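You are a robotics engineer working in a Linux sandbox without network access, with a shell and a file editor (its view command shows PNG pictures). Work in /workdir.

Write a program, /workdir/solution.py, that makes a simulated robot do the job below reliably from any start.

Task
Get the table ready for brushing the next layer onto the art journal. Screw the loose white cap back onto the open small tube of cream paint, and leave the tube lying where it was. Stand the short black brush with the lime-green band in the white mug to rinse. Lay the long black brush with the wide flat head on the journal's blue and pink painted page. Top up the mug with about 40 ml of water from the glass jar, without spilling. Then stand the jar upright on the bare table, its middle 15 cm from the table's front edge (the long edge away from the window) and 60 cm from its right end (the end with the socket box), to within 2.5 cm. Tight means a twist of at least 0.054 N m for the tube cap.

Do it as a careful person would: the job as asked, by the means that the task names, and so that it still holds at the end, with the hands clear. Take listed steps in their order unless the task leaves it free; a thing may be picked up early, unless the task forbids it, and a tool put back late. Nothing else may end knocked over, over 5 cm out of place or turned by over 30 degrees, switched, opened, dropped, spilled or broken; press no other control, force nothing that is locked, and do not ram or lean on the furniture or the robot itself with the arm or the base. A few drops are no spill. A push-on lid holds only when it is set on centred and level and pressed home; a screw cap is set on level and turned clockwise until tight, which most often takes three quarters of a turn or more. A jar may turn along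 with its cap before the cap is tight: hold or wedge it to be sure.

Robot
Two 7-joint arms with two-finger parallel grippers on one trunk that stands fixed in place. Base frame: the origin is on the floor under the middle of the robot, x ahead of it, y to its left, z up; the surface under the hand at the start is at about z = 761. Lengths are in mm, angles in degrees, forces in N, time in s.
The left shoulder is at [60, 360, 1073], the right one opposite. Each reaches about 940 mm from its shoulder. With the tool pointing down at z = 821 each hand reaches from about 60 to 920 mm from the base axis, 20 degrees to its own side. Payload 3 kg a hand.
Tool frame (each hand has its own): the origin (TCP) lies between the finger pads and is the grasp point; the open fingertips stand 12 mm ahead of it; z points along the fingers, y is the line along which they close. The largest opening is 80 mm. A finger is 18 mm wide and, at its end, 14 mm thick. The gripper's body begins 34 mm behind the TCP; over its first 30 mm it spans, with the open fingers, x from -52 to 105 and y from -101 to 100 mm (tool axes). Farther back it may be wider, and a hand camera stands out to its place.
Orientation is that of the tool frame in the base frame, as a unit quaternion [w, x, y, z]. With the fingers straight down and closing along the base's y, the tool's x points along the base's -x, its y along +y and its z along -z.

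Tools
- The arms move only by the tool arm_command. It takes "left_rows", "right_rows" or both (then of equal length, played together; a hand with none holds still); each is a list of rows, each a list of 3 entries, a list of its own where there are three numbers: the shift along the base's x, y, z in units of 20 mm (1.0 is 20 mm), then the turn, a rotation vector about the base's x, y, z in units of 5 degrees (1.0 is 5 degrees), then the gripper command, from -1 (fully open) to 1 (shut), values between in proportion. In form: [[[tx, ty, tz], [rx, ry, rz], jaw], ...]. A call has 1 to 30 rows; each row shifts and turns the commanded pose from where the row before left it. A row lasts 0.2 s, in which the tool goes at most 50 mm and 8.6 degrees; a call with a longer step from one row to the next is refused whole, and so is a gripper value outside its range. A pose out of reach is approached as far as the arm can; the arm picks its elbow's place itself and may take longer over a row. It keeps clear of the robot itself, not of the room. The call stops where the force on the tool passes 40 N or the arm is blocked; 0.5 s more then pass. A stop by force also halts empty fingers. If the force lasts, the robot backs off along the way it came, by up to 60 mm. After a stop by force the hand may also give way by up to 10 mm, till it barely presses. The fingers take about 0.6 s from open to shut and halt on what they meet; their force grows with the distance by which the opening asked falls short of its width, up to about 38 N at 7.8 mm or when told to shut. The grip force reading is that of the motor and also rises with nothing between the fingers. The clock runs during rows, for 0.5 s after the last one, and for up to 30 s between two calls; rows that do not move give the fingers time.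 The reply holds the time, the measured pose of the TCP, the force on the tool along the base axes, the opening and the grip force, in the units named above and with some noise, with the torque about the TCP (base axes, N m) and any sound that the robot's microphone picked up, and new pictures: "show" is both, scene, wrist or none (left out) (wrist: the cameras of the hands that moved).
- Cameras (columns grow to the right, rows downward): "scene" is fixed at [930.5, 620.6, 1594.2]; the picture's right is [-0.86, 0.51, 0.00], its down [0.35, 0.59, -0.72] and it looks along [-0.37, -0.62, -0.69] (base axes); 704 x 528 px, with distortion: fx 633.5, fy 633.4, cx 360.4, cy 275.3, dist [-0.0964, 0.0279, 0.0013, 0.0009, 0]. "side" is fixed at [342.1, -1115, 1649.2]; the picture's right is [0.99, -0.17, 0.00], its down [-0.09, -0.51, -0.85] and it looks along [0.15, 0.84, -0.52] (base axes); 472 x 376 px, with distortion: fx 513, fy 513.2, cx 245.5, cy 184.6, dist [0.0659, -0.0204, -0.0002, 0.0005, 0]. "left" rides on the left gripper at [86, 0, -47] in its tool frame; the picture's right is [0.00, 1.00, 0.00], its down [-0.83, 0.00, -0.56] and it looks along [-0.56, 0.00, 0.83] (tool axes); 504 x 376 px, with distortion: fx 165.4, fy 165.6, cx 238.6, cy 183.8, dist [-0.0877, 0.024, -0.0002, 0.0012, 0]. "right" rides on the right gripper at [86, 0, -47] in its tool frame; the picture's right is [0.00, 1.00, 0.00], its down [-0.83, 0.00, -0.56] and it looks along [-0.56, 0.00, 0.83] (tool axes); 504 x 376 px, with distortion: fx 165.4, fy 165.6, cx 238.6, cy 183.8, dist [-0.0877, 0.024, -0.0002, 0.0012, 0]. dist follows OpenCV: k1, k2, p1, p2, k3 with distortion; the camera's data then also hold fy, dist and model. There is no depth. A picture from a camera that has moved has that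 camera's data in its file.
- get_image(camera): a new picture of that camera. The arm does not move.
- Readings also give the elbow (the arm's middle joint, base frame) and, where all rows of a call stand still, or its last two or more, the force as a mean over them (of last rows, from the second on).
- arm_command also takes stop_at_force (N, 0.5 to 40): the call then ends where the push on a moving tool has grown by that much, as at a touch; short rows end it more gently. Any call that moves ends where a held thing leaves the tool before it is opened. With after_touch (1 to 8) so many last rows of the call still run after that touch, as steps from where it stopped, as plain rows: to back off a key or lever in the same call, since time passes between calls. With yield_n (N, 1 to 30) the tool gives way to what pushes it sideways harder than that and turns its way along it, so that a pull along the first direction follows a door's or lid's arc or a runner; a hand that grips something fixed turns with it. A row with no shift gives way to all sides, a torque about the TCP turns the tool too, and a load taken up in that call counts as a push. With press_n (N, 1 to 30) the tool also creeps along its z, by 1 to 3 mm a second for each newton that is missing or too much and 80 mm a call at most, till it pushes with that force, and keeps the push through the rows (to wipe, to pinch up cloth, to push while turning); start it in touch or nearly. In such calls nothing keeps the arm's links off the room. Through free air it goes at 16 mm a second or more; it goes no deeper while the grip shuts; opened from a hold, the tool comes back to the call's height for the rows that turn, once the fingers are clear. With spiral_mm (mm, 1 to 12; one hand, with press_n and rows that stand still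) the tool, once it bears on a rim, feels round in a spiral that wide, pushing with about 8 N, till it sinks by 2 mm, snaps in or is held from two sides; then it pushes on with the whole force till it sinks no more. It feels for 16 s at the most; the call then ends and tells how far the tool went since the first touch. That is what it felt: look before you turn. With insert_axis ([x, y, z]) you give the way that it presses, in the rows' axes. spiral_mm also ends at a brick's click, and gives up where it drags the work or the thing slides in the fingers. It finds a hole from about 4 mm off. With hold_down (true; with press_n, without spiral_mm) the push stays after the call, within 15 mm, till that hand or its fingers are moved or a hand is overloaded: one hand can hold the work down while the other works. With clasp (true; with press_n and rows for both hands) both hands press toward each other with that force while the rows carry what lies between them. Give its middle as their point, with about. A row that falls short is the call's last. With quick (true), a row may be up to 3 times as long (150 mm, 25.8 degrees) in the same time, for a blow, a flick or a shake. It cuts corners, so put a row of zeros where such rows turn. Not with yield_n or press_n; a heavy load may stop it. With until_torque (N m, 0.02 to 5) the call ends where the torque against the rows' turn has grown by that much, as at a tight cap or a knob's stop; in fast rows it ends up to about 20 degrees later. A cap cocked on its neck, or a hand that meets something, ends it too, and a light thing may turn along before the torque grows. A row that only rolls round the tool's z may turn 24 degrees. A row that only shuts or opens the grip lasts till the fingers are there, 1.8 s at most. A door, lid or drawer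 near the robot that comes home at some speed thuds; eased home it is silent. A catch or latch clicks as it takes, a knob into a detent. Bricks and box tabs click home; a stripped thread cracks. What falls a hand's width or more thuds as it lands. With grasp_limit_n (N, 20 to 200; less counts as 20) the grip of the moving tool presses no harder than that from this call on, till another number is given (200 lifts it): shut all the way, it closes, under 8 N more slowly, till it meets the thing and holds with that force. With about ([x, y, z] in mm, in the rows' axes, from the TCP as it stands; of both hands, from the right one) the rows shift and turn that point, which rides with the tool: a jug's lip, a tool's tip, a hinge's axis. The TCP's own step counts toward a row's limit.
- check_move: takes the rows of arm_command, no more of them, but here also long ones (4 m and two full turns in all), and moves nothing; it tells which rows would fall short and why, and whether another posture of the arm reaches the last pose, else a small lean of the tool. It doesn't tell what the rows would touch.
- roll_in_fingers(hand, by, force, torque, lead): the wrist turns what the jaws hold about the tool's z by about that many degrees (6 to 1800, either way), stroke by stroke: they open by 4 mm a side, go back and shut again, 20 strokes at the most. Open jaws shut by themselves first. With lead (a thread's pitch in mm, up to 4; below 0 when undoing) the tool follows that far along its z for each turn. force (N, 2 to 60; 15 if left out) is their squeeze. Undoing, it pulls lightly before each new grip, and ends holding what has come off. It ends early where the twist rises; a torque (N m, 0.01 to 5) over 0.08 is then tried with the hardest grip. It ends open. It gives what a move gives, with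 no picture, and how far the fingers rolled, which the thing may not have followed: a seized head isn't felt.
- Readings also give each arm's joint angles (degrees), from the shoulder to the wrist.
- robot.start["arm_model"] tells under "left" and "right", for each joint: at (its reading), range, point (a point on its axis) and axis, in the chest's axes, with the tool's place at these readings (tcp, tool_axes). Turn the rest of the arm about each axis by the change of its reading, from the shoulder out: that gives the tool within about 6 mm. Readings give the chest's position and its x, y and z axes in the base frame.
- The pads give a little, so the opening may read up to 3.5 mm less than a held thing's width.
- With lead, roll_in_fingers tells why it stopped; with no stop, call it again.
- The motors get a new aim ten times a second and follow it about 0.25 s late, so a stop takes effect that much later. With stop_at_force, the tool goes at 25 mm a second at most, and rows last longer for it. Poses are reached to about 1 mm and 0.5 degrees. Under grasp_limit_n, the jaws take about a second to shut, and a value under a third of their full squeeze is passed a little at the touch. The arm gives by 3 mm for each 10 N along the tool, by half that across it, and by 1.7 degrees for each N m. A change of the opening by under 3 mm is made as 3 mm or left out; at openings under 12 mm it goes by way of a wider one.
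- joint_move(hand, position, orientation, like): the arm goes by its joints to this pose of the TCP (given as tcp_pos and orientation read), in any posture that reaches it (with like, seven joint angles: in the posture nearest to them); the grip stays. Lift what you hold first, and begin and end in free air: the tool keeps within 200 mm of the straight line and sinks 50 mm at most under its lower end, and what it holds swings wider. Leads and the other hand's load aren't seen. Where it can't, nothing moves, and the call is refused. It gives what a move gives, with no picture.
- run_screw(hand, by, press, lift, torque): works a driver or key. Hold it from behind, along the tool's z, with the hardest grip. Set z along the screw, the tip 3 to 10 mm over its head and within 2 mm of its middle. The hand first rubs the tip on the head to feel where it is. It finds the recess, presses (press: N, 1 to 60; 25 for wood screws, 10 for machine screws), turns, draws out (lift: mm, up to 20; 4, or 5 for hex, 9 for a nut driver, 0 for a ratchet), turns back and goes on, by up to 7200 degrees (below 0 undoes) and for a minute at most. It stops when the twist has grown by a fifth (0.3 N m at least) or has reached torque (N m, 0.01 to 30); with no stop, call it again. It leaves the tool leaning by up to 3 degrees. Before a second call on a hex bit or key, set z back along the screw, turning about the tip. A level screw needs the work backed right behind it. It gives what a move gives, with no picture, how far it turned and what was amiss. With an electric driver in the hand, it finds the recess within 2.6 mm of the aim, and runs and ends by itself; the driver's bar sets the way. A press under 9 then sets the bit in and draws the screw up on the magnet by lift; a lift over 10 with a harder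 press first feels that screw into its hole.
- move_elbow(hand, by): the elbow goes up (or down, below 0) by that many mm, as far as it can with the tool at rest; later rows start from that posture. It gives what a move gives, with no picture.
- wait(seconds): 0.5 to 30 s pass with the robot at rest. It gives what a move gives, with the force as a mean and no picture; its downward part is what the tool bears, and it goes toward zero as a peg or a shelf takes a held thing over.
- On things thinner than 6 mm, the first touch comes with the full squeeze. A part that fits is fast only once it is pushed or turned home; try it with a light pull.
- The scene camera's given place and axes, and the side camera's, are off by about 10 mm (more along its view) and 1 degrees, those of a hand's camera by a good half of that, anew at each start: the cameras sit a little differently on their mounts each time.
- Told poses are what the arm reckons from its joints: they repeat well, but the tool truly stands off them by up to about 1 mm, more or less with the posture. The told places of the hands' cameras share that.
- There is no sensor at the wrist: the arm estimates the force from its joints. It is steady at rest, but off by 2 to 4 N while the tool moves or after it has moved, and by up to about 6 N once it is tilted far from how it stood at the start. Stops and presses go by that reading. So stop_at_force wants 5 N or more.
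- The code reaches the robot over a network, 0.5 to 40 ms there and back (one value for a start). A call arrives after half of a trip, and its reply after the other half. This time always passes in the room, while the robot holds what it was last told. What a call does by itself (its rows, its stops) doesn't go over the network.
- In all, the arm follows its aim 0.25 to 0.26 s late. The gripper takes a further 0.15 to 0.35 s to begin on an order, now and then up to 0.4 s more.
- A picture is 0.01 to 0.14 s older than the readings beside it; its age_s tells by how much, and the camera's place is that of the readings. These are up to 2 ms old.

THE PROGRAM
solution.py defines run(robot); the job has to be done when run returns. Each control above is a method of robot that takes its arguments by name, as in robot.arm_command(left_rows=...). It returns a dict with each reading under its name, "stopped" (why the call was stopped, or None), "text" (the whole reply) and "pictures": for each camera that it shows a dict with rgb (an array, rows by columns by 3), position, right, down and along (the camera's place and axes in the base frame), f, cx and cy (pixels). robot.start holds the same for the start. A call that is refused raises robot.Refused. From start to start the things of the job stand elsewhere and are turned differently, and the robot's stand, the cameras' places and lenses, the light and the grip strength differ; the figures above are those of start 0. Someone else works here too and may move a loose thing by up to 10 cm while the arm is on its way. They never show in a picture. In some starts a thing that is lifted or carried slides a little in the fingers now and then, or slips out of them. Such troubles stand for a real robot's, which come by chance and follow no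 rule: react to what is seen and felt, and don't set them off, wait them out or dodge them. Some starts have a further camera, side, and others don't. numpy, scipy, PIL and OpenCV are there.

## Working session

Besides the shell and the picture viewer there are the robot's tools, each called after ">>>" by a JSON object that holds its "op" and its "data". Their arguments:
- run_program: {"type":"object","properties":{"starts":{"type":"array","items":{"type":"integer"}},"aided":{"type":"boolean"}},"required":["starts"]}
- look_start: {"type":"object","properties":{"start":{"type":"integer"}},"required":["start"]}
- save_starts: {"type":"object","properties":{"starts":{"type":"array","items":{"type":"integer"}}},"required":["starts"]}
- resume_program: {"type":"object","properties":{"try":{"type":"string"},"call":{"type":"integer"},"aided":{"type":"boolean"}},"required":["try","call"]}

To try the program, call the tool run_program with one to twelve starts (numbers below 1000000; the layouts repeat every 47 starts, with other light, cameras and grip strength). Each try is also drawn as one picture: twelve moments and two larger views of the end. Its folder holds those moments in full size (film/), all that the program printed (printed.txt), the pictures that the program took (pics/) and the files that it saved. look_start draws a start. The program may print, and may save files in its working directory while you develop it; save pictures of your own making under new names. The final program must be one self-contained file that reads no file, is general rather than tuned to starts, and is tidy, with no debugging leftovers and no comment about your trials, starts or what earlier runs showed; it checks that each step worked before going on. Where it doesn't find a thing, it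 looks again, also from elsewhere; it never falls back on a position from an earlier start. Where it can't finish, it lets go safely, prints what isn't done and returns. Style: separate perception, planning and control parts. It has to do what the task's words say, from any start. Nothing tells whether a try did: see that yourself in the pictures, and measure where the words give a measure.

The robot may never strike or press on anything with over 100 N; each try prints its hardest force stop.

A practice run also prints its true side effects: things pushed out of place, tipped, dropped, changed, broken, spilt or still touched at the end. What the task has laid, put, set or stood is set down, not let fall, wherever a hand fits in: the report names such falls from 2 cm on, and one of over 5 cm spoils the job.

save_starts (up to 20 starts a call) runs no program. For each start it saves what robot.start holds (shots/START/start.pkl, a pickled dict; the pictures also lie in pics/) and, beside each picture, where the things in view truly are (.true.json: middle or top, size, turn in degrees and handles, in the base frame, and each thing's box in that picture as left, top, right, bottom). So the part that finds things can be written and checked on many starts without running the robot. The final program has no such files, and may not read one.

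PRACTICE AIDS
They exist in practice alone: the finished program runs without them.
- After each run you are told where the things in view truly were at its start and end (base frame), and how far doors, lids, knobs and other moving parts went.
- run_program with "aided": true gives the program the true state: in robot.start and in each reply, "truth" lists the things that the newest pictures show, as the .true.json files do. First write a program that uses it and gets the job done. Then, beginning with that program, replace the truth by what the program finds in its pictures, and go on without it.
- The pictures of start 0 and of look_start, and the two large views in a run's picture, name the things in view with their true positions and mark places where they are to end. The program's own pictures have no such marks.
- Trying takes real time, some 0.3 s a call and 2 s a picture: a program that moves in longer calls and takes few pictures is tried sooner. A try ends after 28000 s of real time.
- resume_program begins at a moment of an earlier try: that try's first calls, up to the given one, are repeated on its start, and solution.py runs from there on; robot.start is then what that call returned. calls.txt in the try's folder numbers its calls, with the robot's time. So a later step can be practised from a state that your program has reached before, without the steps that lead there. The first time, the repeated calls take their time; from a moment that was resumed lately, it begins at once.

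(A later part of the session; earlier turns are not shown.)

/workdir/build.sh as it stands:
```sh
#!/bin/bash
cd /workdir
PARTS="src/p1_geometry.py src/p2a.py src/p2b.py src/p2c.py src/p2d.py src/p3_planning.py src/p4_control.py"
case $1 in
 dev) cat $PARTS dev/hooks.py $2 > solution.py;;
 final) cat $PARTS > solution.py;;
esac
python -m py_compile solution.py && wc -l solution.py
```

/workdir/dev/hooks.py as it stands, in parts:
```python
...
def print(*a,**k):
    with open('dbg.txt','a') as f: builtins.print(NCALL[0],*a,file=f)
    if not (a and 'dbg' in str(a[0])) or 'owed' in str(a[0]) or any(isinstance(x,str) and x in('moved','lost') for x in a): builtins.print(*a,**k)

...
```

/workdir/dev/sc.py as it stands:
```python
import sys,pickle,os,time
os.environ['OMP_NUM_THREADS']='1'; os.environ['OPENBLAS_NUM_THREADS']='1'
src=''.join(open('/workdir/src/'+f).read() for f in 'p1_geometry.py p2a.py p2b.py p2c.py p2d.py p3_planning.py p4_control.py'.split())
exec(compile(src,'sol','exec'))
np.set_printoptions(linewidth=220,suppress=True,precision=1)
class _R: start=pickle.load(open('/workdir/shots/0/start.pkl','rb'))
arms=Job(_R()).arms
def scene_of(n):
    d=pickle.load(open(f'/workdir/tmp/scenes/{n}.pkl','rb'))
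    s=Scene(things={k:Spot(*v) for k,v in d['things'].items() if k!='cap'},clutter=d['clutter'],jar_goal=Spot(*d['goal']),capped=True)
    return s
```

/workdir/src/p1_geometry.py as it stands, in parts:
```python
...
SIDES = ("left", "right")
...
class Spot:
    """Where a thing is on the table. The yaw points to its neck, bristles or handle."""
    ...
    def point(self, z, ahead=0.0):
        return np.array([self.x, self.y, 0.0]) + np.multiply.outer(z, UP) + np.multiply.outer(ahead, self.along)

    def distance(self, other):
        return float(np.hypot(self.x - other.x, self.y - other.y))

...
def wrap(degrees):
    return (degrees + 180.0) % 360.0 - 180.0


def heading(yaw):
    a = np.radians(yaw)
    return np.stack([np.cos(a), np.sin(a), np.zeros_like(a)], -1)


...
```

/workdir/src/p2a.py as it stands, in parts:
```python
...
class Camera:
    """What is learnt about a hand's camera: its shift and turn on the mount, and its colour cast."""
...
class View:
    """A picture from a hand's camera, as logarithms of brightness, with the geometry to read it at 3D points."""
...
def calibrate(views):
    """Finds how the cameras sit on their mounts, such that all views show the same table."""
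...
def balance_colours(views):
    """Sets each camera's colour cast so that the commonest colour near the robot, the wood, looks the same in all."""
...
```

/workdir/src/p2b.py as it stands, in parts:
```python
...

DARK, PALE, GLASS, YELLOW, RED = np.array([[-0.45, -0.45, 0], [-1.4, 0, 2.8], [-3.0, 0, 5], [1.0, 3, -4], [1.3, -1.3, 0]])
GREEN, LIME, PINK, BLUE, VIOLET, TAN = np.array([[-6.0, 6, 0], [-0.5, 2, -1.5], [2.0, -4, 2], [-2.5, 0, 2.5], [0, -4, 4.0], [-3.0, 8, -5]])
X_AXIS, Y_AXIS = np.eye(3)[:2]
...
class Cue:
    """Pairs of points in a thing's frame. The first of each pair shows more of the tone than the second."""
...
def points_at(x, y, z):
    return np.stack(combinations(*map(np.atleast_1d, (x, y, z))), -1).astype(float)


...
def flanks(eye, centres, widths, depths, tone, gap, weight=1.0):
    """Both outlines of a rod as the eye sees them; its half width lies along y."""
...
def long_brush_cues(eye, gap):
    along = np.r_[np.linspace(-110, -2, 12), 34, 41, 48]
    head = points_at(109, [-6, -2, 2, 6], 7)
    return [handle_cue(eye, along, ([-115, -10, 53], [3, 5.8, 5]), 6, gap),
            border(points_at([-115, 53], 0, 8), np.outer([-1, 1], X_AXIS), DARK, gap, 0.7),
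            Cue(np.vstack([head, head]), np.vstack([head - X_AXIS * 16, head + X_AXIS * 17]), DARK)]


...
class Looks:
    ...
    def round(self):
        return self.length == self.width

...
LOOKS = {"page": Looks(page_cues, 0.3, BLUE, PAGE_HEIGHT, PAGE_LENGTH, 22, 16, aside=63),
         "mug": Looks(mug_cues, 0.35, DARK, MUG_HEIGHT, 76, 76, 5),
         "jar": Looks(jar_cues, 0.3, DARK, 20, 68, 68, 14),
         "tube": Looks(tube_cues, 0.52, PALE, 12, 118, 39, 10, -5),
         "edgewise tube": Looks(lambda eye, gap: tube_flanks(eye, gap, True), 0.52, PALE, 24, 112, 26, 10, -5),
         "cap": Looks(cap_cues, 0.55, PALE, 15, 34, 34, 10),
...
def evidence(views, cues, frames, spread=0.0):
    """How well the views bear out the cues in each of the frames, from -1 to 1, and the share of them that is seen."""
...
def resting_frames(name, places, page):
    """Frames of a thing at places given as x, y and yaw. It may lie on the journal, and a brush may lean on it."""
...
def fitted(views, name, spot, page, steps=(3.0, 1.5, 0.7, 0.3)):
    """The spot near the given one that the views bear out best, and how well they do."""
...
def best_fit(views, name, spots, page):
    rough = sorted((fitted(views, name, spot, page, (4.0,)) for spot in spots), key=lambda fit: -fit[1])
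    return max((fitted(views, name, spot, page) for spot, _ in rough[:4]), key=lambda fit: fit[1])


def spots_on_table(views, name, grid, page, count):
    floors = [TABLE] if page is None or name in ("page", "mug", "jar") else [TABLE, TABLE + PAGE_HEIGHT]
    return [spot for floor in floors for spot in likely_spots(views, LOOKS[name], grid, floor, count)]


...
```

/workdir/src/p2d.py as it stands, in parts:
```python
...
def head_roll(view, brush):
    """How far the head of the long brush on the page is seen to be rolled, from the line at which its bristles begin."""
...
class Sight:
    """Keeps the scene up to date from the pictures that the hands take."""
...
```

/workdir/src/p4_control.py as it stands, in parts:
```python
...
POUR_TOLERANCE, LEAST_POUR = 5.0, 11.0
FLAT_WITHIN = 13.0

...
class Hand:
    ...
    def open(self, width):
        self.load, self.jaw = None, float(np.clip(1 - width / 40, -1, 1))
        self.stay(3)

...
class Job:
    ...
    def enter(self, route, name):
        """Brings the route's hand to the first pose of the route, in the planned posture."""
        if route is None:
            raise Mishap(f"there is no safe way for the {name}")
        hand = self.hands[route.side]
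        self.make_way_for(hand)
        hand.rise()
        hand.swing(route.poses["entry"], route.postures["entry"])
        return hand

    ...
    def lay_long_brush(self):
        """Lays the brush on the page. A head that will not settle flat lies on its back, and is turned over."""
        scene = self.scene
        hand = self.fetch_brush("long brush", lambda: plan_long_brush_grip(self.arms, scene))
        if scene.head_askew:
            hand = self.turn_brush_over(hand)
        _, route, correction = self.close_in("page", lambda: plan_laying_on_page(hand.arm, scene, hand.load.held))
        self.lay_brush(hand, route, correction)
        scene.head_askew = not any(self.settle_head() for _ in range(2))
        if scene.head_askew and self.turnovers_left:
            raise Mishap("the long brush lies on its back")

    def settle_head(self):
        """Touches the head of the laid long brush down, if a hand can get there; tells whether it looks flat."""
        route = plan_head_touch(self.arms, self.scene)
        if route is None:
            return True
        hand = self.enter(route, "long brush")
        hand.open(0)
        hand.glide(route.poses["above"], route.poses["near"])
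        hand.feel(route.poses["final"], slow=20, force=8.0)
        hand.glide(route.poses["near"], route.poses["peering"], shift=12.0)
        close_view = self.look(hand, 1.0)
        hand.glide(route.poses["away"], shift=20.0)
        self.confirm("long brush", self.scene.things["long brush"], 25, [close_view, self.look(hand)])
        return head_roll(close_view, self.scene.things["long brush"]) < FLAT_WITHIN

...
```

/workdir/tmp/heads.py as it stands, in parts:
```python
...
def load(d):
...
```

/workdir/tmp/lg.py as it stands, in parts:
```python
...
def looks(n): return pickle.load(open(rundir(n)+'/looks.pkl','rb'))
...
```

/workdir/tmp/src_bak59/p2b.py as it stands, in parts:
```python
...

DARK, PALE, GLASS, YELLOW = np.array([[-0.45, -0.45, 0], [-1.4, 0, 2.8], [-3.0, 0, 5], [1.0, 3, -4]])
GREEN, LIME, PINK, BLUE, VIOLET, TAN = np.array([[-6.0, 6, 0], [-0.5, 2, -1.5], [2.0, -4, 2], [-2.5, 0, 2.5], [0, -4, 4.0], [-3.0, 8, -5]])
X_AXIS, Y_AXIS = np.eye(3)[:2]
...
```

>>> {"op": "run_program", "data": {"starts": [160,155,161,164], "aided": true}}

```text
start 160: the program ran to its end; ended at 434 s after 230 calls; force stops 0; side effects: wide brush doesn't lie flat; picture: runs/067_start160/film.png
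truly, at the start (base frame, mm): small cream paint tube middle [430.0, 180.0, 772.0], turned -90.0 degrees; lime-banded brush middle [774.0, -193.0, 766.0], turned 108.0 degrees; rinsing mug middle [843.0, 35.0, 810.0], turned 0.0 degrees; wide flat brush middle [560.0, -164.0, 767.0], turned 22.0 degrees; art journal middle [667.0, 122.0, 766.0], turned -89.0 degrees; water jar middle [918.0, -114.0, 825.0], turned -7.0 degrees; table front top [345.0, 100.0, 760.0], turned -90.0 degrees; clip lever middle [670.0, 201.0, 777.0], turned to -1.5 degrees (shut -31.0, open 30.0); large pink paint tube middle [682.0, 287.0, 774.0], turned -82.0 degrees; bulldog clip middle [669.0, 210.0, 769.0], turned -89.0 degrees; tube cap middle [743.0, 258.0, 779.0], turned 100.0 degrees; nozzle cap middle [774.0, 300.0, 783.0], turned -82.0 degrees; large peach paint tube middle [686.0, 340.0, 774.0], turned -90.0 degrees; painted page middle [667.0, 122.0, 771.0], turned to -0.0 degrees (shut 0.0, open 180.0); nozzle cap middle [780.0, 340.0, 783.0], turned -90.0 degrees; pink grid ruler middle [524.0, 229.0, 762.0], turned -91.0 degrees
truly, at the end (base frame, mm): small cream paint tube middle [430.0, 180.0, 772.0], turned -90.0 degrees; lime-banded brush middle [774.0, -193.0, 766.0], turned 108.0 degrees; rinsing mug middle [843.0, 35.0, 810.0], turned 0.0 degrees; wide flat brush middle [668.0, 104.0, 776.0], turned 42.0 degrees; art journal middle [669.0, 119.0, 766.0], turned -89.0 degrees; water jar middle [918.0, -114.0, 825.0], turned -7.0 degrees; table front top [345.0, 100.0, 760.0], turned -90.0 degrees; white canvas board middle [562.0, 630.0, 761.0], turned -87.0 degrees; ribbon offcut middle [573.0, 371.0, 762.0], its own corners [[555.0, 388.0, 762.0], [579.0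, 349.0, 762.0], [591.0, 355.0, 762.0], [568.0, 393.0, 762.0]], 100% lying open
truly, parts that move: clip lever turns from -31 (shut) to 30 (open) degrees: -1.5 at the start, -1.5 to -1.2 on the way, -1.5 at the end; painted page turns from 0 (shut) to 180 (open) degrees: -0 at the start, -0 to -0 on the way, -0 at the end; cream paint dab slides from 0 (shut) to 1 (open) mm: -0 at the start, -0 to -0 on the way, -0 at the end; peach paint dab slides from 0 (shut) to 1 (open) mm: -0 at the start, -0 to -0 on the way, -0 at the end; pink paint dab slides from 0 (shut) to 1 (open) mm: -0 at the start, -0 to -0 on the way, -0 at the end; wide flat brush bristles turns from -45 (shut) to 45 (open) degrees: 0.1 at the start, -3.1 to 3.1 on the way, -0.1 at the end; red paint dab slides from 0 (shut) to 1 (open) mm: -0 at the start, -0 to -0 on the way, -0 at the end; heat tool switch slides from 0 (shut) to 12 (open) mm: 0 at the start, 0 to 0 on the way, 0 at the end
ROLL 92 2.9 true 1 pitch 0 swerve 0
FORCE 92 False
  STOP 109 arm_command stopped in row 6 (left hand): the held thing left the tool; the commanded pose is now the measured one
trouble: the long brush slipped out of the fingers
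ROLL 216 16.5 true 156 pitch 10 swerve 0
  dbg follow relocate long brush lost Spot(x=669.0999999999999, y=119.89999999999998, yaw=28.145915590261644)
trouble: the long brush is not where it was put
askew False 0
cpu 98

start 155: the program ran to its end; ended at 611 s after 332 calls; force stops 0; side effects: none; picture: runs/067_start155/film.png
truly, at the start (base frame, mm): small cream paint tube middle [430.0, 180.0, 772.0], turned -90.0 degrees; lime-banded brush middle [638.0, 29.0, 766.0], turned 1.0 degrees; rinsing mug middle [877.0, 26.0, 810.0], turned 163.0 degrees; wide flat brush middle [645.0, -196.0, 767.0], turned 10.0 degrees; art journal middle [667.0, 122.0, 766.0], turned -89.0 degrees; water jar middle [854.0, -111.0, 825.0], turned -113.0 degrees; table front top [345.0, 100.0, 760.0], turned -90.0 degrees; pink grid ruler middle [524.0, 229.0, 762.0], turned -91.0 degrees; clip lever middle [670.0, 201.0, 777.0], turned to -1.5 degrees (shut -31.0, open 30.0); bulldog clip middle [669.0, 210.0, 769.0], turned -89.0 degrees; painted page middle [667.0, 122.0, 771.0], turned to -0.0 degrees (shut 0.0, open 180.0); large pink paint tube middle [682.0, 287.0, 774.0], turned -82.0 degrees; ribbon offcut middle [573.0, 371.0, 762.0], its own corners [[555.0, 388.0, 762.0], [579.0, 349.0, 762.0], [591.0, 355.0, 762.0], [568.0, 393.0, 762.0]], 100% lying open
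truly, at the end (base frame, mm): small cream paint tube middle [430.0, 180.0, 772.0], turned -90.0 degrees; lime-banded brush middle [638.0, 29.0, 766.0], turned 1.0 degrees; rinsing mug middle [877.0, 26.0, 810.0], turned 163.0 degrees; wide flat brush middle [665.0, 102.0, 777.0], turned 37.0 degrees; art journal middle [670.0, 119.0, 766.0], turned -89.0 degrees; water jar middle [854.0, -111.0, 825.0], turned -113.0 degrees; table front top [345.0, 100.0, 760.0], turned -90.0 degrees; white canvas board middle [562.0, 630.0, 761.0], turned -87.0 degrees; ribbon offcut middle [573.0, 371.0, 762.0], its own corners [[555.0, 388.0, 762.0], [579.0, 349.0, 762.0], [591.0, 355.0, 762.0], [568.0, 393.0, 762.0]], 100% lying open
truly, parts that move: clip lever turns from -31 (shut) to 30 (open) degrees: -1.5 at the start, -1.5 to -1.2 on the way, -1.5 at the end; painted page turns from 0 (shut) to 180 (open) degrees: -0 at the start, -0 to -0 on the way, -0 at the end; cream paint dab slides from 0 (shut) to 1 (open) mm: -0 at the start, -0 to -0 on the way, -0 at the end; lime-banded brush bristles turns from -45 (shut) to 45 (open) degrees: 0.1 at the start, 0.1 to 0.1 on the way, 0.1 at the end; peach paint dab slides from 0 (shut) to 1 (open) mm: -0 at the start, -0 to -0 on the way, -0 at the end; pink paint dab slides from 0 (shut) to 1 (open) mm: -0 at the start, -0 to -0 on the way, -0 at the end; red paint dab slides from 0 (shut) to 1 (open) mm: -0 at the start, -0 to -0 on the way, -0 at the end; heat tool switch slides from 0 (shut) to 12 (open) mm: 0 at the start, 0 to 0 on the way, 0 at the end
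ROLL 92 0.0 true 1 pitch 0 swerve 178
FORCE 92 False
ROLL 153 21.7 true 156 pitch 0 swerve -176
  dbg follow relocate long brush lost Spot(x=664.0999999999998, y=131.39999999999998, yaw=24.162494728875927)
trouble: the long brush is not where it was put
ROLL 257 21.8 true 156 pitch 0 swerve 173
ROLL 269 22.5 true 154 pitch 0 swerve 173
FORCE 269 True
ROLL 330 0.7 true 0 pitch 1 swerve 171
askew False 0
cpu 118

start 161: the program ran to its end; ended at 498 s after 273 calls; force stops 0; side effects: wide brush doesn't lie flat; picture: runs/067_start161/film.png
truly, at the start (base frame, mm): small cream paint tube middle [430.0, 180.0, 772.0], turned -90.0 degrees; lime-banded brush middle [823.0, -186.0, 766.0], turned 168.0 degrees; rinsing mug middle [914.0, 40.0, 810.0], turned 93.0 degrees; wide flat brush middle [632.0, -200.0, 767.0], turned -53.0 degrees; art journal middle [667.0, 122.0, 766.0], turned -89.0 degrees; water jar middle [817.0, -90.0, 825.0], turned -112.0 degrees; table front top [345.0, 100.0, 760.0], turned -90.0 degrees; clip lever middle [670.0, 201.0, 777.0], turned to -1.5 degrees (shut -31.0, open 30.0); pink grid ruler middle [524.0, 229.0, 762.0], turned -91.0 degrees; bulldog clip middle [669.0, 210.0, 769.0], turned -89.0 degrees; large pink paint tube middle [682.0, 287.0, 774.0], turned -82.0 degrees; painted page middle [667.0, 123.0, 771.0], turned to -0.0 degrees (shut 0.0, open 180.0); tube cap middle [743.0, 258.0, 779.0], turned 100.0 degrees; large peach paint tube middle [686.0, 340.0, 774.0], turned -90.0 degrees; ribbon offcut middle [573.0, 371.0, 762.0], its own corners [[555.0, 388.0, 762.0], [578.0, 350.0, 762.0], [591.0, 355.0, 762.0], [568.0, 393.0, 762.0]], 100% lying open; nozzle cap middle [774.0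, 301.0, 783.0], turned -82.0 degrees
truly, at the end (base frame, mm): small cream paint tube middle [430.0, 180.0, 772.0], turned -90.0 degrees; lime-banded brush middle [823.0, -186.0, 766.0], turned 168.0 degrees; rinsing mug middle [914.0, 40.0, 810.0], turned 93.0 degrees; wide flat brush middle [487.0, -49.0, 767.0], turned 3.0 degrees; art journal middle [670.0, 118.0, 766.0], turned -89.0 degrees; water jar middle [817.0, -90.0, 825.0], turned -112.0 degrees; table front top [345.0, 100.0, 760.0], turned -90.0 degrees; white canvas board middle [562.0, 630.0, 761.0], turned -87.0 degrees; ribbon offcut middle [573.0, 371.0, 762.0], its own corners [[555.0, 388.0, 762.0], [578.0, 350.0, 762.0], [591.0, 355.0, 762.0], [568.0, 393.0, 762.0]], 100% lying open
truly, parts that move: clip lever turns from -31 (shut) to 30 (open) degrees: -1.5 at the start, -1.5 to -1.2 on the way, -1.5 at the end; painted page turns from 0 (shut) to 180 (open) degrees: -0 at the start, -0 to -0 on the way, -0 at the end; cream paint dab slides from 0 (shut) to 1 (open) mm: -0 at the start, -0 to -0 on the way, -0 at the end; peach paint dab slides from 0 (shut) to 1 (open) mm: -0 at the start, -0 to -0 on the way, -0 at the end; pink paint dab slides from 0 (shut) to 1 (open) mm: -0 at the start, -0 to -0 on the way, -0 at the end; red paint dab slides from 0 (shut) to 1 (open) mm: -0 at the start, -0 to -0 on the way, -0 at the end; wide flat brush bristles turns from -45 (shut) to 45 (open) degrees: 0.1 at the start, -2.8 to 2.7 on the way, 0.1 at the end; lime-banded brush bristles turns from -45 (shut) to 45 (open) degrees: 0.1 at the start, 0.1 to 0.1 on the way, 0.1 at the end
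ROLL 92 3.0 true 1 pitch 0 swerve 179
FORCE 92 False
ROLL 153 22.5 true 156 pitch 0 swerve -174
ROLL 165 24.0 true 156 pitch 0 swerve 176
FORCE 165 True
  SOUND 185 heard: thud
  STOP 185 arm_command stopped in row 3 (left hand): the held thing left the tool; the commanded pose is now the measured one
trouble: the long brush slipped out of the fingers
trouble: not found: long brush
askew False 0
cpu 95

start 164: the program ran to its end; ended at 433 s after 232 calls; force stops 0; side effects: none; picture: runs/067_start164/film.png
truly, at the start (base frame, mm): small cream paint tube middle [430.0, 180.0, 772.0], turned -90.0 degrees; lime-banded brush middle [667.0, 20.0, 766.0], turned -3.0 degrees; rinsing mug middle [875.0, -94.0, 810.0], turned 121.0 degrees; wide flat brush middle [597.0, -141.0, 767.0], turned 0.0 degrees; art journal middle [667.0, 122.0, 766.0], turned -89.0 degrees; water jar middle [767.0, -226.0, 825.0], turned -109.0 degrees; table front top [345.0, 100.0, 760.0], turned -90.0 degrees; clip lever middle [670.0, 201.0, 777.0], turned to -1.5 degrees (shut -31.0, open 30.0); bulldog clip middle [669.0, 210.0, 769.0], turned -89.0 degrees; cream paint dab middle [589.0, -62.0, 765.0], slid to -0.0 (shut 0.0, open 1.0); large pink paint tube middle [682.0, 287.0, 774.0], turned -82.0 degrees; tube cap middle [743.0, 258.0, 779.0], turned 100.0 degrees; peach paint dab middle [615.0, -68.0, 765.0], slid to -0.0 (shut 0.0, open 1.0); painted page middle [667.0, 122.0, 771.0], turned to -0.0 degrees (shut 0.0, open 180.0); pink paint dab middle [636.0, -71.0, 765.0], slid to -0.0 (shut 0.0, open 1.0); nozzle cap middle [774.0, 300.0, 783.0], turned -82.0 degrees
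truly, at the end (base frame, mm): small cream paint tube middle [430.0, 180.0, 772.0], turned -90.0 degrees; lime-banded brush middle [667.0, 20.0, 766.0], turned -3.0 degrees; rinsing mug middle [875.0, -94.0, 810.0], turned 121.0 degrees; wide flat brush middle [662.0, 111.0, 777.0], turned 35.0 degrees; art journal middle [670.0, 117.0, 766.0], turned -89.0 degrees; water jar middle [767.0, -226.0, 825.0], turned -109.0 degrees; table front top [345.0, 100.0, 760.0], turned -90.0 degrees; white canvas board middle [562.0, 630.0, 761.0], turned -87.0 degrees; ribbon offcut middle [573.0, 371.0, 762.0], its own corners [[555.0, 388.0, 762.0], [579.0, 349.0, 762.0], [591.0, 355.0, 762.0], [568.0, 393.0, 762.0]], 100% lying open
truly, parts that move: clip lever turns from -31 (shut) to 30 (open) degrees: -1.5 at the start, -1.5 to -1.2 on the way, -1.5 at the end; cream paint dab slides from 0 (shut) to 1 (open) mm: -0 at the start, -0 to -0 on the way, -0 at the end; peach paint dab slides from 0 (shut) to 1 (open) mm: -0 at the start, -0 to -0 on the way, -0 at the end; painted page turns from 0 (shut) to 180 (open) degrees: -0 at the start, -0 to -0 on the way, -0 at the end; pink paint dab slides from 0 (shut) to 1 (open) mm: -0 at the start, -0 to -0 on the way, -0 at the end; lime-banded brush bristles turns from -45 (shut) to 45 (open) degrees: 0.1 at the start, 0.1 to 0.1 on the way, 0.1 at the end; red paint dab slides from 0 (shut) to 1 (open) mm: -0 at the start, -0 to -0 on the way, -0 at the end; wide flat brush bristles turns from -45 (shut) to 45 (open) degrees: 0.1 at the start, -2.8 to 3.1 on the way, 0.1 at the end
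ROLL 96 1.5 true 1 pitch 0 swerve 178
FORCE 96 False
ROLL 157 17.2 true 156 pitch 0 swerve -180
ROLL 169 22.5 true 156 pitch 0 swerve -179
FORCE 169 True
ROLL 230 1.5 true 0 pitch 0 swerve 173
askew False 0
cpu 85
```

```bash
cd /workdir && ./build.sh final
```

```text
2559 solution.py
```

```bash
cd /workdir && tail -22 runs/067_start161/dbg.txt; python - <<'E'
import pickle,numpy as np
from PIL import Image
S=pickle.load(open('/workdir/runs/067_start161/looks.pkl','rb'))
T=[s for s in S if s['call']>185]
for s in T[:11]:
    print(s['call'],s['side'],[(t['centre'],t['yaw'],t['tilt']) for t in s['truth'] if t['name']=='wide flat brush'])
ims=[s['pic']['rgb'] for s in T]
Image.fromarray(np.vstack([np.hstack([ims[1],ims[5]]),np.hstack([ims[8],ims[12]])])).save('/workdir/tmp/o.png')
E
```

```text
173   dbg relocate best_fit long brush [ 609.1   97.4 -153. ] 0.55
176   dbg relocate best_fit long brush [ 610.5   98.7 -153.5] 0.4
176   dbg pinch_brush brush_grip long brush [110.   0.   0.   0.   0.] [ 0. -0. -0.]
178   dbg reach_beside_brush feel left 3.8
179   dbg pinch_brush shut left 11.4 17.1
185   SOUND 185 heard: thud
185   STOP 185 arm_command stopped in row 3 (left hand): the held thing left the tool; the commanded pose is now the measured one
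186 trouble: the long brush slipped out of the fingers
229   dbg search best_fit page [ 669.5  118.4 -179.4] 0.54
229   dbg search best_fit mug [ 931.4   40.8 -177. ] 0.65
229   dbg search best_fit jar [817.5 -89.5   0. ] 0.42
229   dbg search best_fit tube [429.  179.2   0. ] 0.76
229   dbg search best_fit cap [400.3  39.6   0. ] 0.7
229   dbg search best_fit long brush [ 432.4  -51.8 -176.8] 0.38
271   dbg search best_fit page [ 669.8  118.4 -179.4] 0.54
271   dbg search best_fit mug [ 931.3   40.4 -177. ] 0.63
271   dbg search best_fit jar [816.7 -90.1   0. ] 0.44
271   dbg search best_fit tube [ 4.290e+02  1.791e+02 -3.000e-01] 0.77
271   dbg search best_fit cap [400.3  39.5   0. ] 0.71
271   dbg search best_fit long brush [ 432.6  -51.4 -177.5] 0.38
271 trouble: not found: long brush
273 cpu 95
191 left [([487.0, -49.0, 767.0], 3.0, 34)]
194 left [([487.0, -49.0, 767.0], 3.0, 34)]
197 left [([487.0, -49.0, 767.0], 3.0, 34)]
200 left [([487.0, -49.0, 767.0], 3.0, 34)]
205 left [([487.0, -49.0, 767.0], 3.0, 34)]
212 right [([487.0, -49.0, 767.0], 3.0, 34)]
215 right [([487.0, -49.0, 767.0], 3.0, 34)]
218 right [([487.0, -49.0, 767.0], 3.0, 34)]
221 right [([487.0, -49.0, 767.0], 3.0, 34)]
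224 right [([487.0, -49.0, 767.0], 3.0, 34)]
229 right [([487.0, -49.0, 767.0], 3.0, 34)]
```

View /workdir/tmp/o.png

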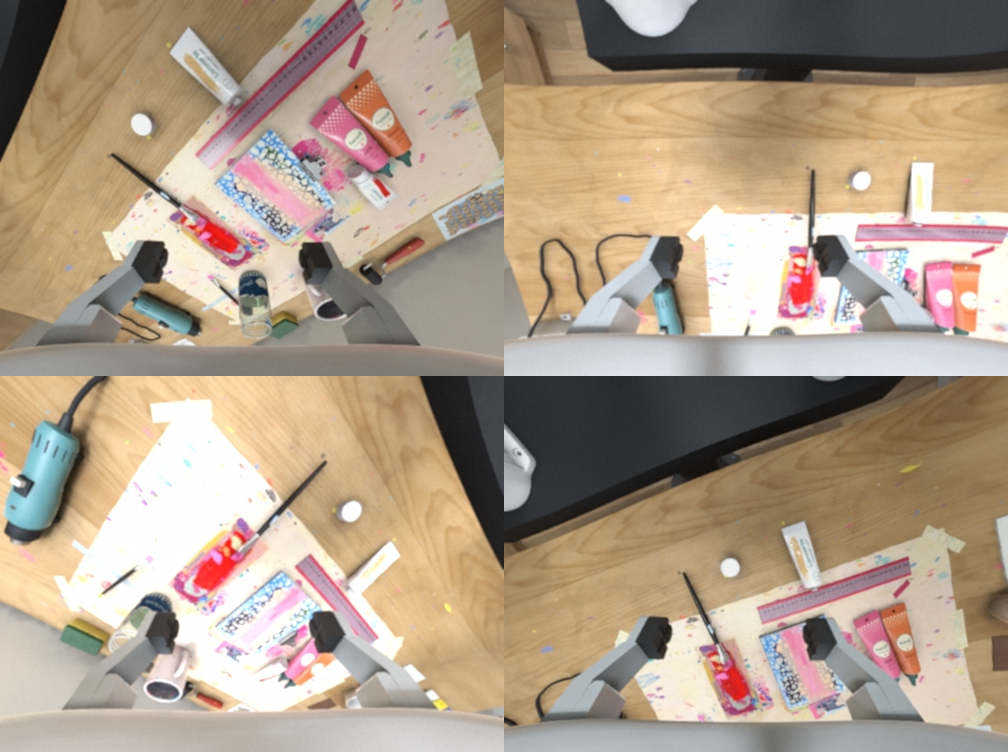

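```bash
cd /workdir && cat > tmp/lb.py <<'E'
exec(open('/workdir/dev/sc.py').read())
import glob
np.set_printoptions(precision=2)
from multiprocessing import Pool
def surveys(d):
    S=pickle.load(open(d+'/looks.pkl','rb')); cams={s:Camera() for s in SIDES}
    mk=lambda s:View(cams[s['side']],s['pic'],s['pose'],s['width'])
    vs=[mk(s) for s in S[:11]]; calibrate(vs); balance_colours(vs)
    idx=[i for i,s in enumerate(S) if s['where'][-1]=='look_around']
    out=[]
    for k in range(0,len(idx)-10,11):
        ss=[S[i] for i in idx[k:k+11]]
        t=[t for s in ss for t in s['truth'] if t['name']=='wide flat brush'][0]
        p=[t for s in ss for t in s['truth'] if t['name']=='painted page'][0]
        out.append((d,k,vs if k==0 else [mk(s) for s in ss],t,Spot(*p['centre'][:2],1.)))
    return out
if __name__=='__main__':
    with Pool(2) as p: R=sum(p.map(surveys,sorted(glob.glob('runs/067_start*'))+['runs/066_start157','runs/066_start159']),[])
    pickle.dump(R,open('tmp/lb.pkl','wb'))
    for d,k,vs,t,page in R:
        s0=Spot(*(np.array(t['centre'][:2])+8*heading(t['yaw'])[:2]),t['yaw'])
        for s in (s0,Spot(*(s0.point(0.,-62)[:2]),s0.yaw+180)):
            s,sc=fitted(vs,'long brush',s,page)
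            fr=resting_frames('long brush',np.array([[s.x,s.y,s.yaw]]),page)
            print(d[5:],k,t['tilt'],round(sc,2),np.array([evidence(vs,lambda e,g:[long_brush_cues(e,g)[i]],fr)[0][0] for i in range(3)]),end=' | ')
        print()
E
python tmp/lb.py
```

```text
067_start155 0 1 0.67 [0.68 0.6  0.68] | 067_start155 0 1 0.4 [ 0.52  0.59 -0.07] | 
067_start155 11 156 0.52 [0.71 0.59 0.1 ] | 067_start155 11 156 0.47 [ 0.6   0.59 -0.  ] | 
067_start160 0 1 0.73 [0.77 0.65 0.69] | 067_start160 0 1 0.48 [ 0.57  0.65 -0.02] | 
067_start160 11 22 0.54 [0.68 0.63 0.24] | 067_start160 11 22 0.43 [ 0.52  0.63 -0.  ] | 
067_start161 0 1 0.62 [0.66 0.53 0.6 ] | 067_start161 0 1 0.36 [ 0.5   0.53 -0.05] | 
067_start161 11 34 0.33 [ 0.54  0.35 -0.04] | 067_start161 11 34 0.38 [0.52 0.38 0.03] | 
067_start164 0 1 0.7 [0.73 0.64 0.67] | 067_start164 0 1 0.43 [0.52 0.63 0.  ] | 
066_start157 0 1 0.63 [0.64 0.59 0.64] | 066_start157 0 1 0.35 [ 0.43  0.6  -0.  ] | 
066_start159 0 1 0.66 [0.69 0.56 0.68] | 066_start159 0 1 0.39 [ 0.53  0.62 -0.1 ] | 
```

```bash
cd /workdir && cat > tmp/lb2.py <<'E'
exec(open('/workdir/dev/sc.py').read())
np.set_printoptions(precision=2)
R=pickle.load(open('tmp/lb.pkl','rb'))
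head = points_at(109, [-6, -2, 2, 6], 7)
T=np.array([0.5,-1.5,0])
extra=[lambda e,g:[Cue(head,head-X_AXIS*16,DARK)],lambda e,g:[Cue(head,head+X_AXIS*17,DARK)],lambda e,g:[Cue(head,head-X_AXIS*16,T)],lambda e,g:[Cue(head,head+X_AXIS*17,T)],
 lambda e,g:[flanks(e,points_at(np.linspace(60,94,6),0,6),np.linspace(5,10,6),np.linspace(5,3,6),PALE,g)]]
for d,k,vs,t,page in R:
    s0=Spot(*(np.array(t['centre'][:2])+8*heading(t['yaw'])[:2]),t['yaw'])
    for s in (s0,Spot(*(s0.point(0.,-62)[:2]),s0.yaw+180)):
        s,sc=fitted(vs,'long brush',s,page)
        fr=resting_frames('long brush',np.array([[s.x,s.y,s.yaw]]),page)
        print(d[5:],k,round(sc,2),np.array([evidence(vs,c,fr)[0][0] for c in extra]),end=' | ')
    print()
E
python tmp/lb2.py
```

```text
067_start155 0 0.67 [0.65 0.71 0.84 0.88 0.  ] | 067_start155 0 0.4 [-0.02 -0.12 -0.01 -0.25 -0.  ] | 
067_start155 11 0.52 [-0.01  0.21  0.47  0.65 -0.01] | 067_start155 11 0.47 [-0.   -0.   -0.   -0.    0.06] | 
067_start160 0 0.73 [0.67 0.71 0.86 0.88 0.08] | 067_start160 0 0.48 [-0.02 -0.03 -0.03 -0.04 -0.01] | 
067_start160 11 0.54 [0.14 0.34 0.62 0.75 0.08] | 067_start160 11 0.43 [-0.01 -0.   -0.01 -0.    0.03] | 
067_start161 0 0.62 [0.62 0.58 0.83 0.75 0.35] | 067_start161 0 0.36 [-0.09 -0.01 -0.15 -0.01 -0.02] | 
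067_start161 11 0.33 [ 0.2  -0.27  0.7  -0.73  0.41] | 067_start161 11 0.38 [ 0.1  -0.04  0.13 -0.07  0.01] | 
067_start164 0 0.7 [0.64 0.7  0.83 0.87 0.08] | 067_start164 0 0.43 [-0.02  0.02 -0.03  0.02 -0.06] | 
066_start157 0 0.63 [0.71 0.56 0.89 0.73 0.73] | 066_start157 0 0.35 [ 0.04 -0.05  0.04 -0.08  0.15] | 
066_start159 0 0.66 [0.65 0.71 0.86 0.87 0.06] | 066_start159 0 0.39 [ 0.08 -0.28  0.11 -0.37  0.02] | 
```

```bash
cd /workdir && python - <<'E'
def sub(f,a,b):
    s=open(f).read(); assert s.count(a)==1,(f,a,s.count(a)); open(f,'w').write(s.replace(a,b))
B,K='src/p2b.py','src/p4_control.py'
sub(B,"            Cue(np.vstack([head, head]), np.vstack([head - X_AXIS * 16, head + X_AXIS * 17]), DARK)]","            Cue(head, head - X_AXIS * 16, DARK_OR_PINK, 0.9), Cue(head, head + X_AXIS * 17, DARK_OR_PINK, 0.3)]")
sub(B,"DARK, PALE, GLASS, YELLOW, RED = np.array([[-0.45, -0.45, 0], [-1.4, 0, 2.8], [-3.0, 0, 5], [1.0, 3, -4], [1.3, -1.3, 0]])",
 "DARK, PALE, GLASS, YELLOW = np.array([[-0.45, -0.45, 0], [-1.4, 0, 2.8], [-3.0, 0, 5], [1.0, 3, -4]])\nRED, DARK_OR_PINK = np.array([[1.3, -1.3, 0], [0.5, -1.5, 0]])")
sub(K,"FLAT_WITHIN = 13.0","FLAT_WITHIN = 11.0")
sub(K,'''        scene.head_askew = not any(self.settle_head() for _ in range(2))
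        if scene.head_askew and self.turnovers_left:
''','''        self.settle_head()
        if scene.head_askew:
            self.settle_head()
        if scene.head_askew and self.turnovers_left:
''')
sub(K,'''if a hand can get there; tells whether it looks flat."""''','''if a hand can get there, and looks whether it lies flat."""''')
sub(K,'''        if route is None:
            return True
        hand = self.enter(route, "long brush")''','''        if route is None:
            return
        hand = self.enter(route, "long brush")''')
sub(K,'''        return head_roll(close_view, self.scene.things["long brush"]) < FLAT_WITHIN''','''        self.scene.head_askew = head_roll(close_view, self.scene.things["long brush"]) > FLAT_WITHIN''')
E
cat > tmp/lb3.py <<'E'
exec(open('/workdir/tmp/heads.py').read().split("if __name__")[0])
from multiprocessing import Pool
new=long_brush_cues
def old(eye,gap):
    head = points_at(109, [-6, -2, 2, 6], 7)
    return new(eye,gap)[:2]+[Cue(np.vstack([head, head]), np.vstack([head - X_AXIS * 16, head + X_AXIS * 17]), DARK)]
def find(vs,page,tag):
    spots=spots_on_table(vs,'long brush',Sight.WORK_AREA,page,8); out=[]
    for c in (old,new):
        LOOKS['long brush'].cues=c
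        s,sc=best_fit(vs,'long brush',spots,page)
        rest=[x for x in spots if x.distance(s)>90]
        out.append((s,sc,best_fit(vs,'long brush',rest,page)[1]))
    return f"{tag} old {out[0][1]:.2f} new {out[1][1]:.2f} decoy {out[0][2]:.2f} {out[1][2]:.2f} diff {out[0][0].distance(out[1][0]):.1f} {wrap(out[0][0].yaw-out[1][0].yaw):.1f}"
def one(d):
    if not isinstance(d,str): return find(d[2],d[4],(d[0],d[1]))
    P,view,vs=load(d)
    page=best_fit(vs,'page',spots_on_table(vs,'page',Sight.WORK_AREA,None,8),None)[0]
    return find(vs,page,d[5:])
R=[r for r in pickle.load(open('tmp/lb.pkl','rb')) if r[1]]
with Pool(2) as p:
    for r in p.imap(one,R+sorted(glob.glob('runs/059_start*'))+sorted(glob.glob('runs/047_start*'))): print(r,flush=True)
E
timeout 400 python tmp/lb3.py
```

```text
('runs/067_start155', 11) old 0.52 new 0.63 decoy 0.35 0.37 diff 0.3 0.0
('runs/067_start160', 11) old 0.54 new 0.66 decoy 0.34 0.43 diff 0.0 0.0
('runs/067_start161', 11) old 0.38 new 0.44 decoy 0.26 0.25 diff 61.7 -178.3
059_start154 old 0.76 new 0.82 decoy 0.34 0.34 diff 0.0 0.0
059_start155 old 0.67 new 0.73 decoy 0.34 0.33 diff 0.0 0.0
059_start156 old 0.62 new 0.67 decoy 0.32 0.35 diff 0.0 0.0
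059_start158 old 0.68 new 0.74 decoy 0.30 0.32 diff 0.0 0.0
059_start159 old 0.65 new 0.71 decoy 0.31 0.30 diff 0.2 -0.2
059_start160 old 0.73 new 0.79 decoy 0.39 0.44 diff 0.0 -0.1
059_start161 old 0.62 new 0.68 decoy 0.24 0.25 diff 0.0 0.0
059_start162 old 0.68 new 0.72 decoy 0.39 0.41 diff 0.0 0.0
059_start163 old 0.66 new 0.72 decoy 0.33 0.34 diff 0.0 0.0
059_start164 old 0.70 new 0.75 decoy 0.25 0.24 diff 0.0 0.0
059_start165 old 0.59 new 0.66 decoy 0.28 0.30 diff 0.1 -0.1
059_start46 old 0.71 new 0.75 decoy 0.33 0.35 diff 0.0 0.0
047_start34 old 0.71 new 0.75 decoy 0.36 0.39 diff 0.6 -0.4
047_start35 old 0.69 new 0.74 decoy 0.36 0.42 diff 0.3 -0.1
047_start36 old 0.79 new 0.84 decoy 0.43 0.46 diff 0.0 0.0
047_start37 old 0.75 new 0.81 decoy 0.37 0.39 diff 0.0 0.0
047_start38 old 0.68 new 0.73 decoy 0.32 0.34 diff 0.1 0.1
047_start39 old 0.76 new 0.81 decoy 0.41 0.43 diff 0.0 0.0
047_start40 old 0.72 new 0.78 decoy 0.37 0.39 diff 0.0 0.0
047_start41 old 0.73 new 0.78 decoy 0.36 0.34 diff 0.3 -0.1
047_start42 old 0.74 new 0.80 decoy 0.34 0.33 diff 0.0 0.0
047_start43 old 0.76 new 0.81 decoy 0.38 0.40 diff 0.0 0.0
047_start44 old 0.66 new 0.73 decoy 0.34 0.37 diff 0.0 0.0
047_start45 old 0.65 new 0.71 decoy 0.34 0.36 diff 0.0 0.0
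```

```bash
cd /workdir && ./build.sh final && (python -m pyflakes solution.py 2>&1 | head; awk 'length>140' solution.py | wc -l; grep -n "#" solution.py | grep -v "# ===\|# ----" | head -20; diff <(cat tmp/src_bak59/p4_control.py) src/p4_control.py | head -150); timeout 300 python tmp/pour_from_pics.py runs/059_start15[4-9] runs/059_start16* 2>&1 | tail -14
```

```text
2562 solution.py
python3.13: No module named pyflakes
2
19:# The job, the things and shared geometry
195:# Perception
927:# Planning
1842:# Control
16a17
> FLAT_WITHIN = 11.0
191c192
<         self.rakes_left = 3
---
>         self.rakes_left, self.turnovers_left = 3, 4
318a320,336
>     def pass_on(self, giver, offer, route):
>         """The route's hand takes what the giver holds out; the giver lets go only if the other hand has it too."""
>         load = giver.load
>         taker = self.enter(route, load.name)
>         taker.open(route.opening)
>         taker.glide(route.poses["above"], route.poses["near"], shift=25.0)
>         if taker.feel(route.poses["final"], slow=12) < 3:
>             taker.shut()
>         giver.check_load()
>         if taker.width < 2.5 or abs(taker.width - load.width) > 5:
>             taker.open(route.opening)
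>             taker.glide(route.poses["near"], shift=15.0)
>             raise Mishap(f"the {load.name} could not be passed to the other hand")
>         taker.load = Load(load.name, taker.width, route.notes.get("held"))
>         giver.open(offer.opening)
>         giver.glide(offer.poses["withdrawn"], shift=15.0)
> 
328a347,348
>         if "edgewise tube" in scene.things:
>             self.topple_tube()
349a370,379
>     def topple_tube(self):
>         hand, route, correction = self.close_in("edgewise tube", lambda: plan_toppling(self.arms, self.scene))
>         final, drawn, lifted = (correction @ route.poses[stage] for stage in ("final", "drawn", "lifted"))
>         hand.feel(final, slow=26)
>         hand.play(eased_steps([hand.pose, shifted(hand.pose, difference(final, drawn)[0])], 1.5, 2.0), press_n=6)
>         hand.glide(lifted, shift=15.0)
>         self.survey()
>         if "tube" not in self.scene.things:
>             raise Mishap("the tube still rests on its edge")
> 
362,374c392
<         route = plan_cap_taking(taker.arm, self.scene, giver.pose)
<         self.enter(route, "cap").open(route.opening)
<         taker.glide(route.poses["above"], route.poses["near"], shift=25.0)
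<         if taker.feel(route.poses["final"], slow=12) < 3:
<             taker.shut()
<         giver.check_load()
<         if not 30 < taker.width < 38:
<             taker.open(route.opening)
<             taker.glide(route.poses["near"], shift=15.0)
<             raise Mishap("the cap could not be passed to the other hand")
<         taker.load = Load("cap", taker.width)
<         giver.open(offer.opening)
<         giver.glide(offer.poses["withdrawn"], shift=15.0)
---
>         self.pass_on(giver, offer, plan_cap_taking(taker.arm, self.scene, giver.pose))
544a563
>         """Lays the brush on the page. A head that will not settle flat lies on its back, and is turned over."""
546a566,567
>         if scene.head_askew:
>             hand = self.turn_brush_over(hand)
549,556c570,598
<         route = plan_head_touch(self.arms, scene)
<         if route:
<             hand = self.enter(route, "long brush")
<             hand.open(0)
<             hand.glide(route.poses["above"], route.poses["near"])
<             hand.feel(route.poses["final"], slow=20, force=5.0)
<             hand.glide(route.poses["above"], shift=20.0)
<             self.confirm("long brush", scene.things["long brush"], 25, [self.look(hand)])
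---
>         self.settle_head()
>         if scene.head_askew:
>             self.settle_head()
>         if scene.head_askew and self.turnovers_left:
>             raise Mishap("the long brush lies on its back")
> 
>     def settle_head(self):
>         """Touches the head of the laid long brush down, if a hand can get there, and looks whether it lies flat."""
>         route = plan_head_touch(self.arms, self.scene)
>         if route is None:
>             return
>         hand = self.enter(route, "long brush")
>         hand.open(0)
>         hand.glide(route.poses["above"], route.poses["near"])
>         hand.feel(route.poses["final"], slow=20, force=8.0)
>         hand.glide(route.poses["near"], route.poses["peering"], shift=12.0)
>         close_view = self.look(hand, 1.0)
>         hand.glide(route.poses["away"], shift=20.0)
>         self.confirm("long brush", self.scene.things["long brush"], 25, [close_view, self.look(hand)])
>         self.scene.head_askew = head_roll(close_view, self.scene.things["long brush"]) > FLAT_WITHIN
> 
>     def turn_brush_over(self, giver):
>         """Passes the long brush to the other hand, which takes it from the far side; gives that hand."""
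>         self.scene.head_askew, self.turnovers_left = False, self.turnovers_left - 1
>         taker, = (hand for hand in self.hands.values() if hand is not giver)
>         offer = plan_brush_offering(giver.arm, taker.arm, self.scene, giver.load.held)
>         self.enter(offer, "long brush").glide(offer.poses["above"], offer.poses["final"], shift=25.0, spin=5.0)
>         self.pass_on(giver, offer, plan_brush_taking(taker.arm, self.scene, giver.pose, giver.load.held))
>         return taker
677a720,721
>     if job.scene.head_askew:
>         undone.append("settle the long brush's head flat on the page")
059_start154 [237.6, 203.6, 191.8] poured 45.8
059_start155 [196.0, 154.4] poured 41.6
059_start156 [220.6, 187.9, 174.4] poured 46.2
059_start158 [192.6, 145.5] poured 47.1
059_start159 [197.3, 160.4] poured 36.9
059_start160 [219.8, 179.5] poured 40.3
059_start161 [205.3, 157.8] poured 47.5
059_start162 [211.3, 168.8] poured 42.5
059_start163 [201.1, 159.5] poured 41.6
059_start164 [236.7, 199.8] poured 36.9
059_start165 [179.0, 132.4] poured 46.6
```

```bash
cd /workdir && cp solution.py tmp/solution_068.py && cp -r src tmp/src_bak68 && grep -c "Spy\|dbg" solution.py
```

```text
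0
```

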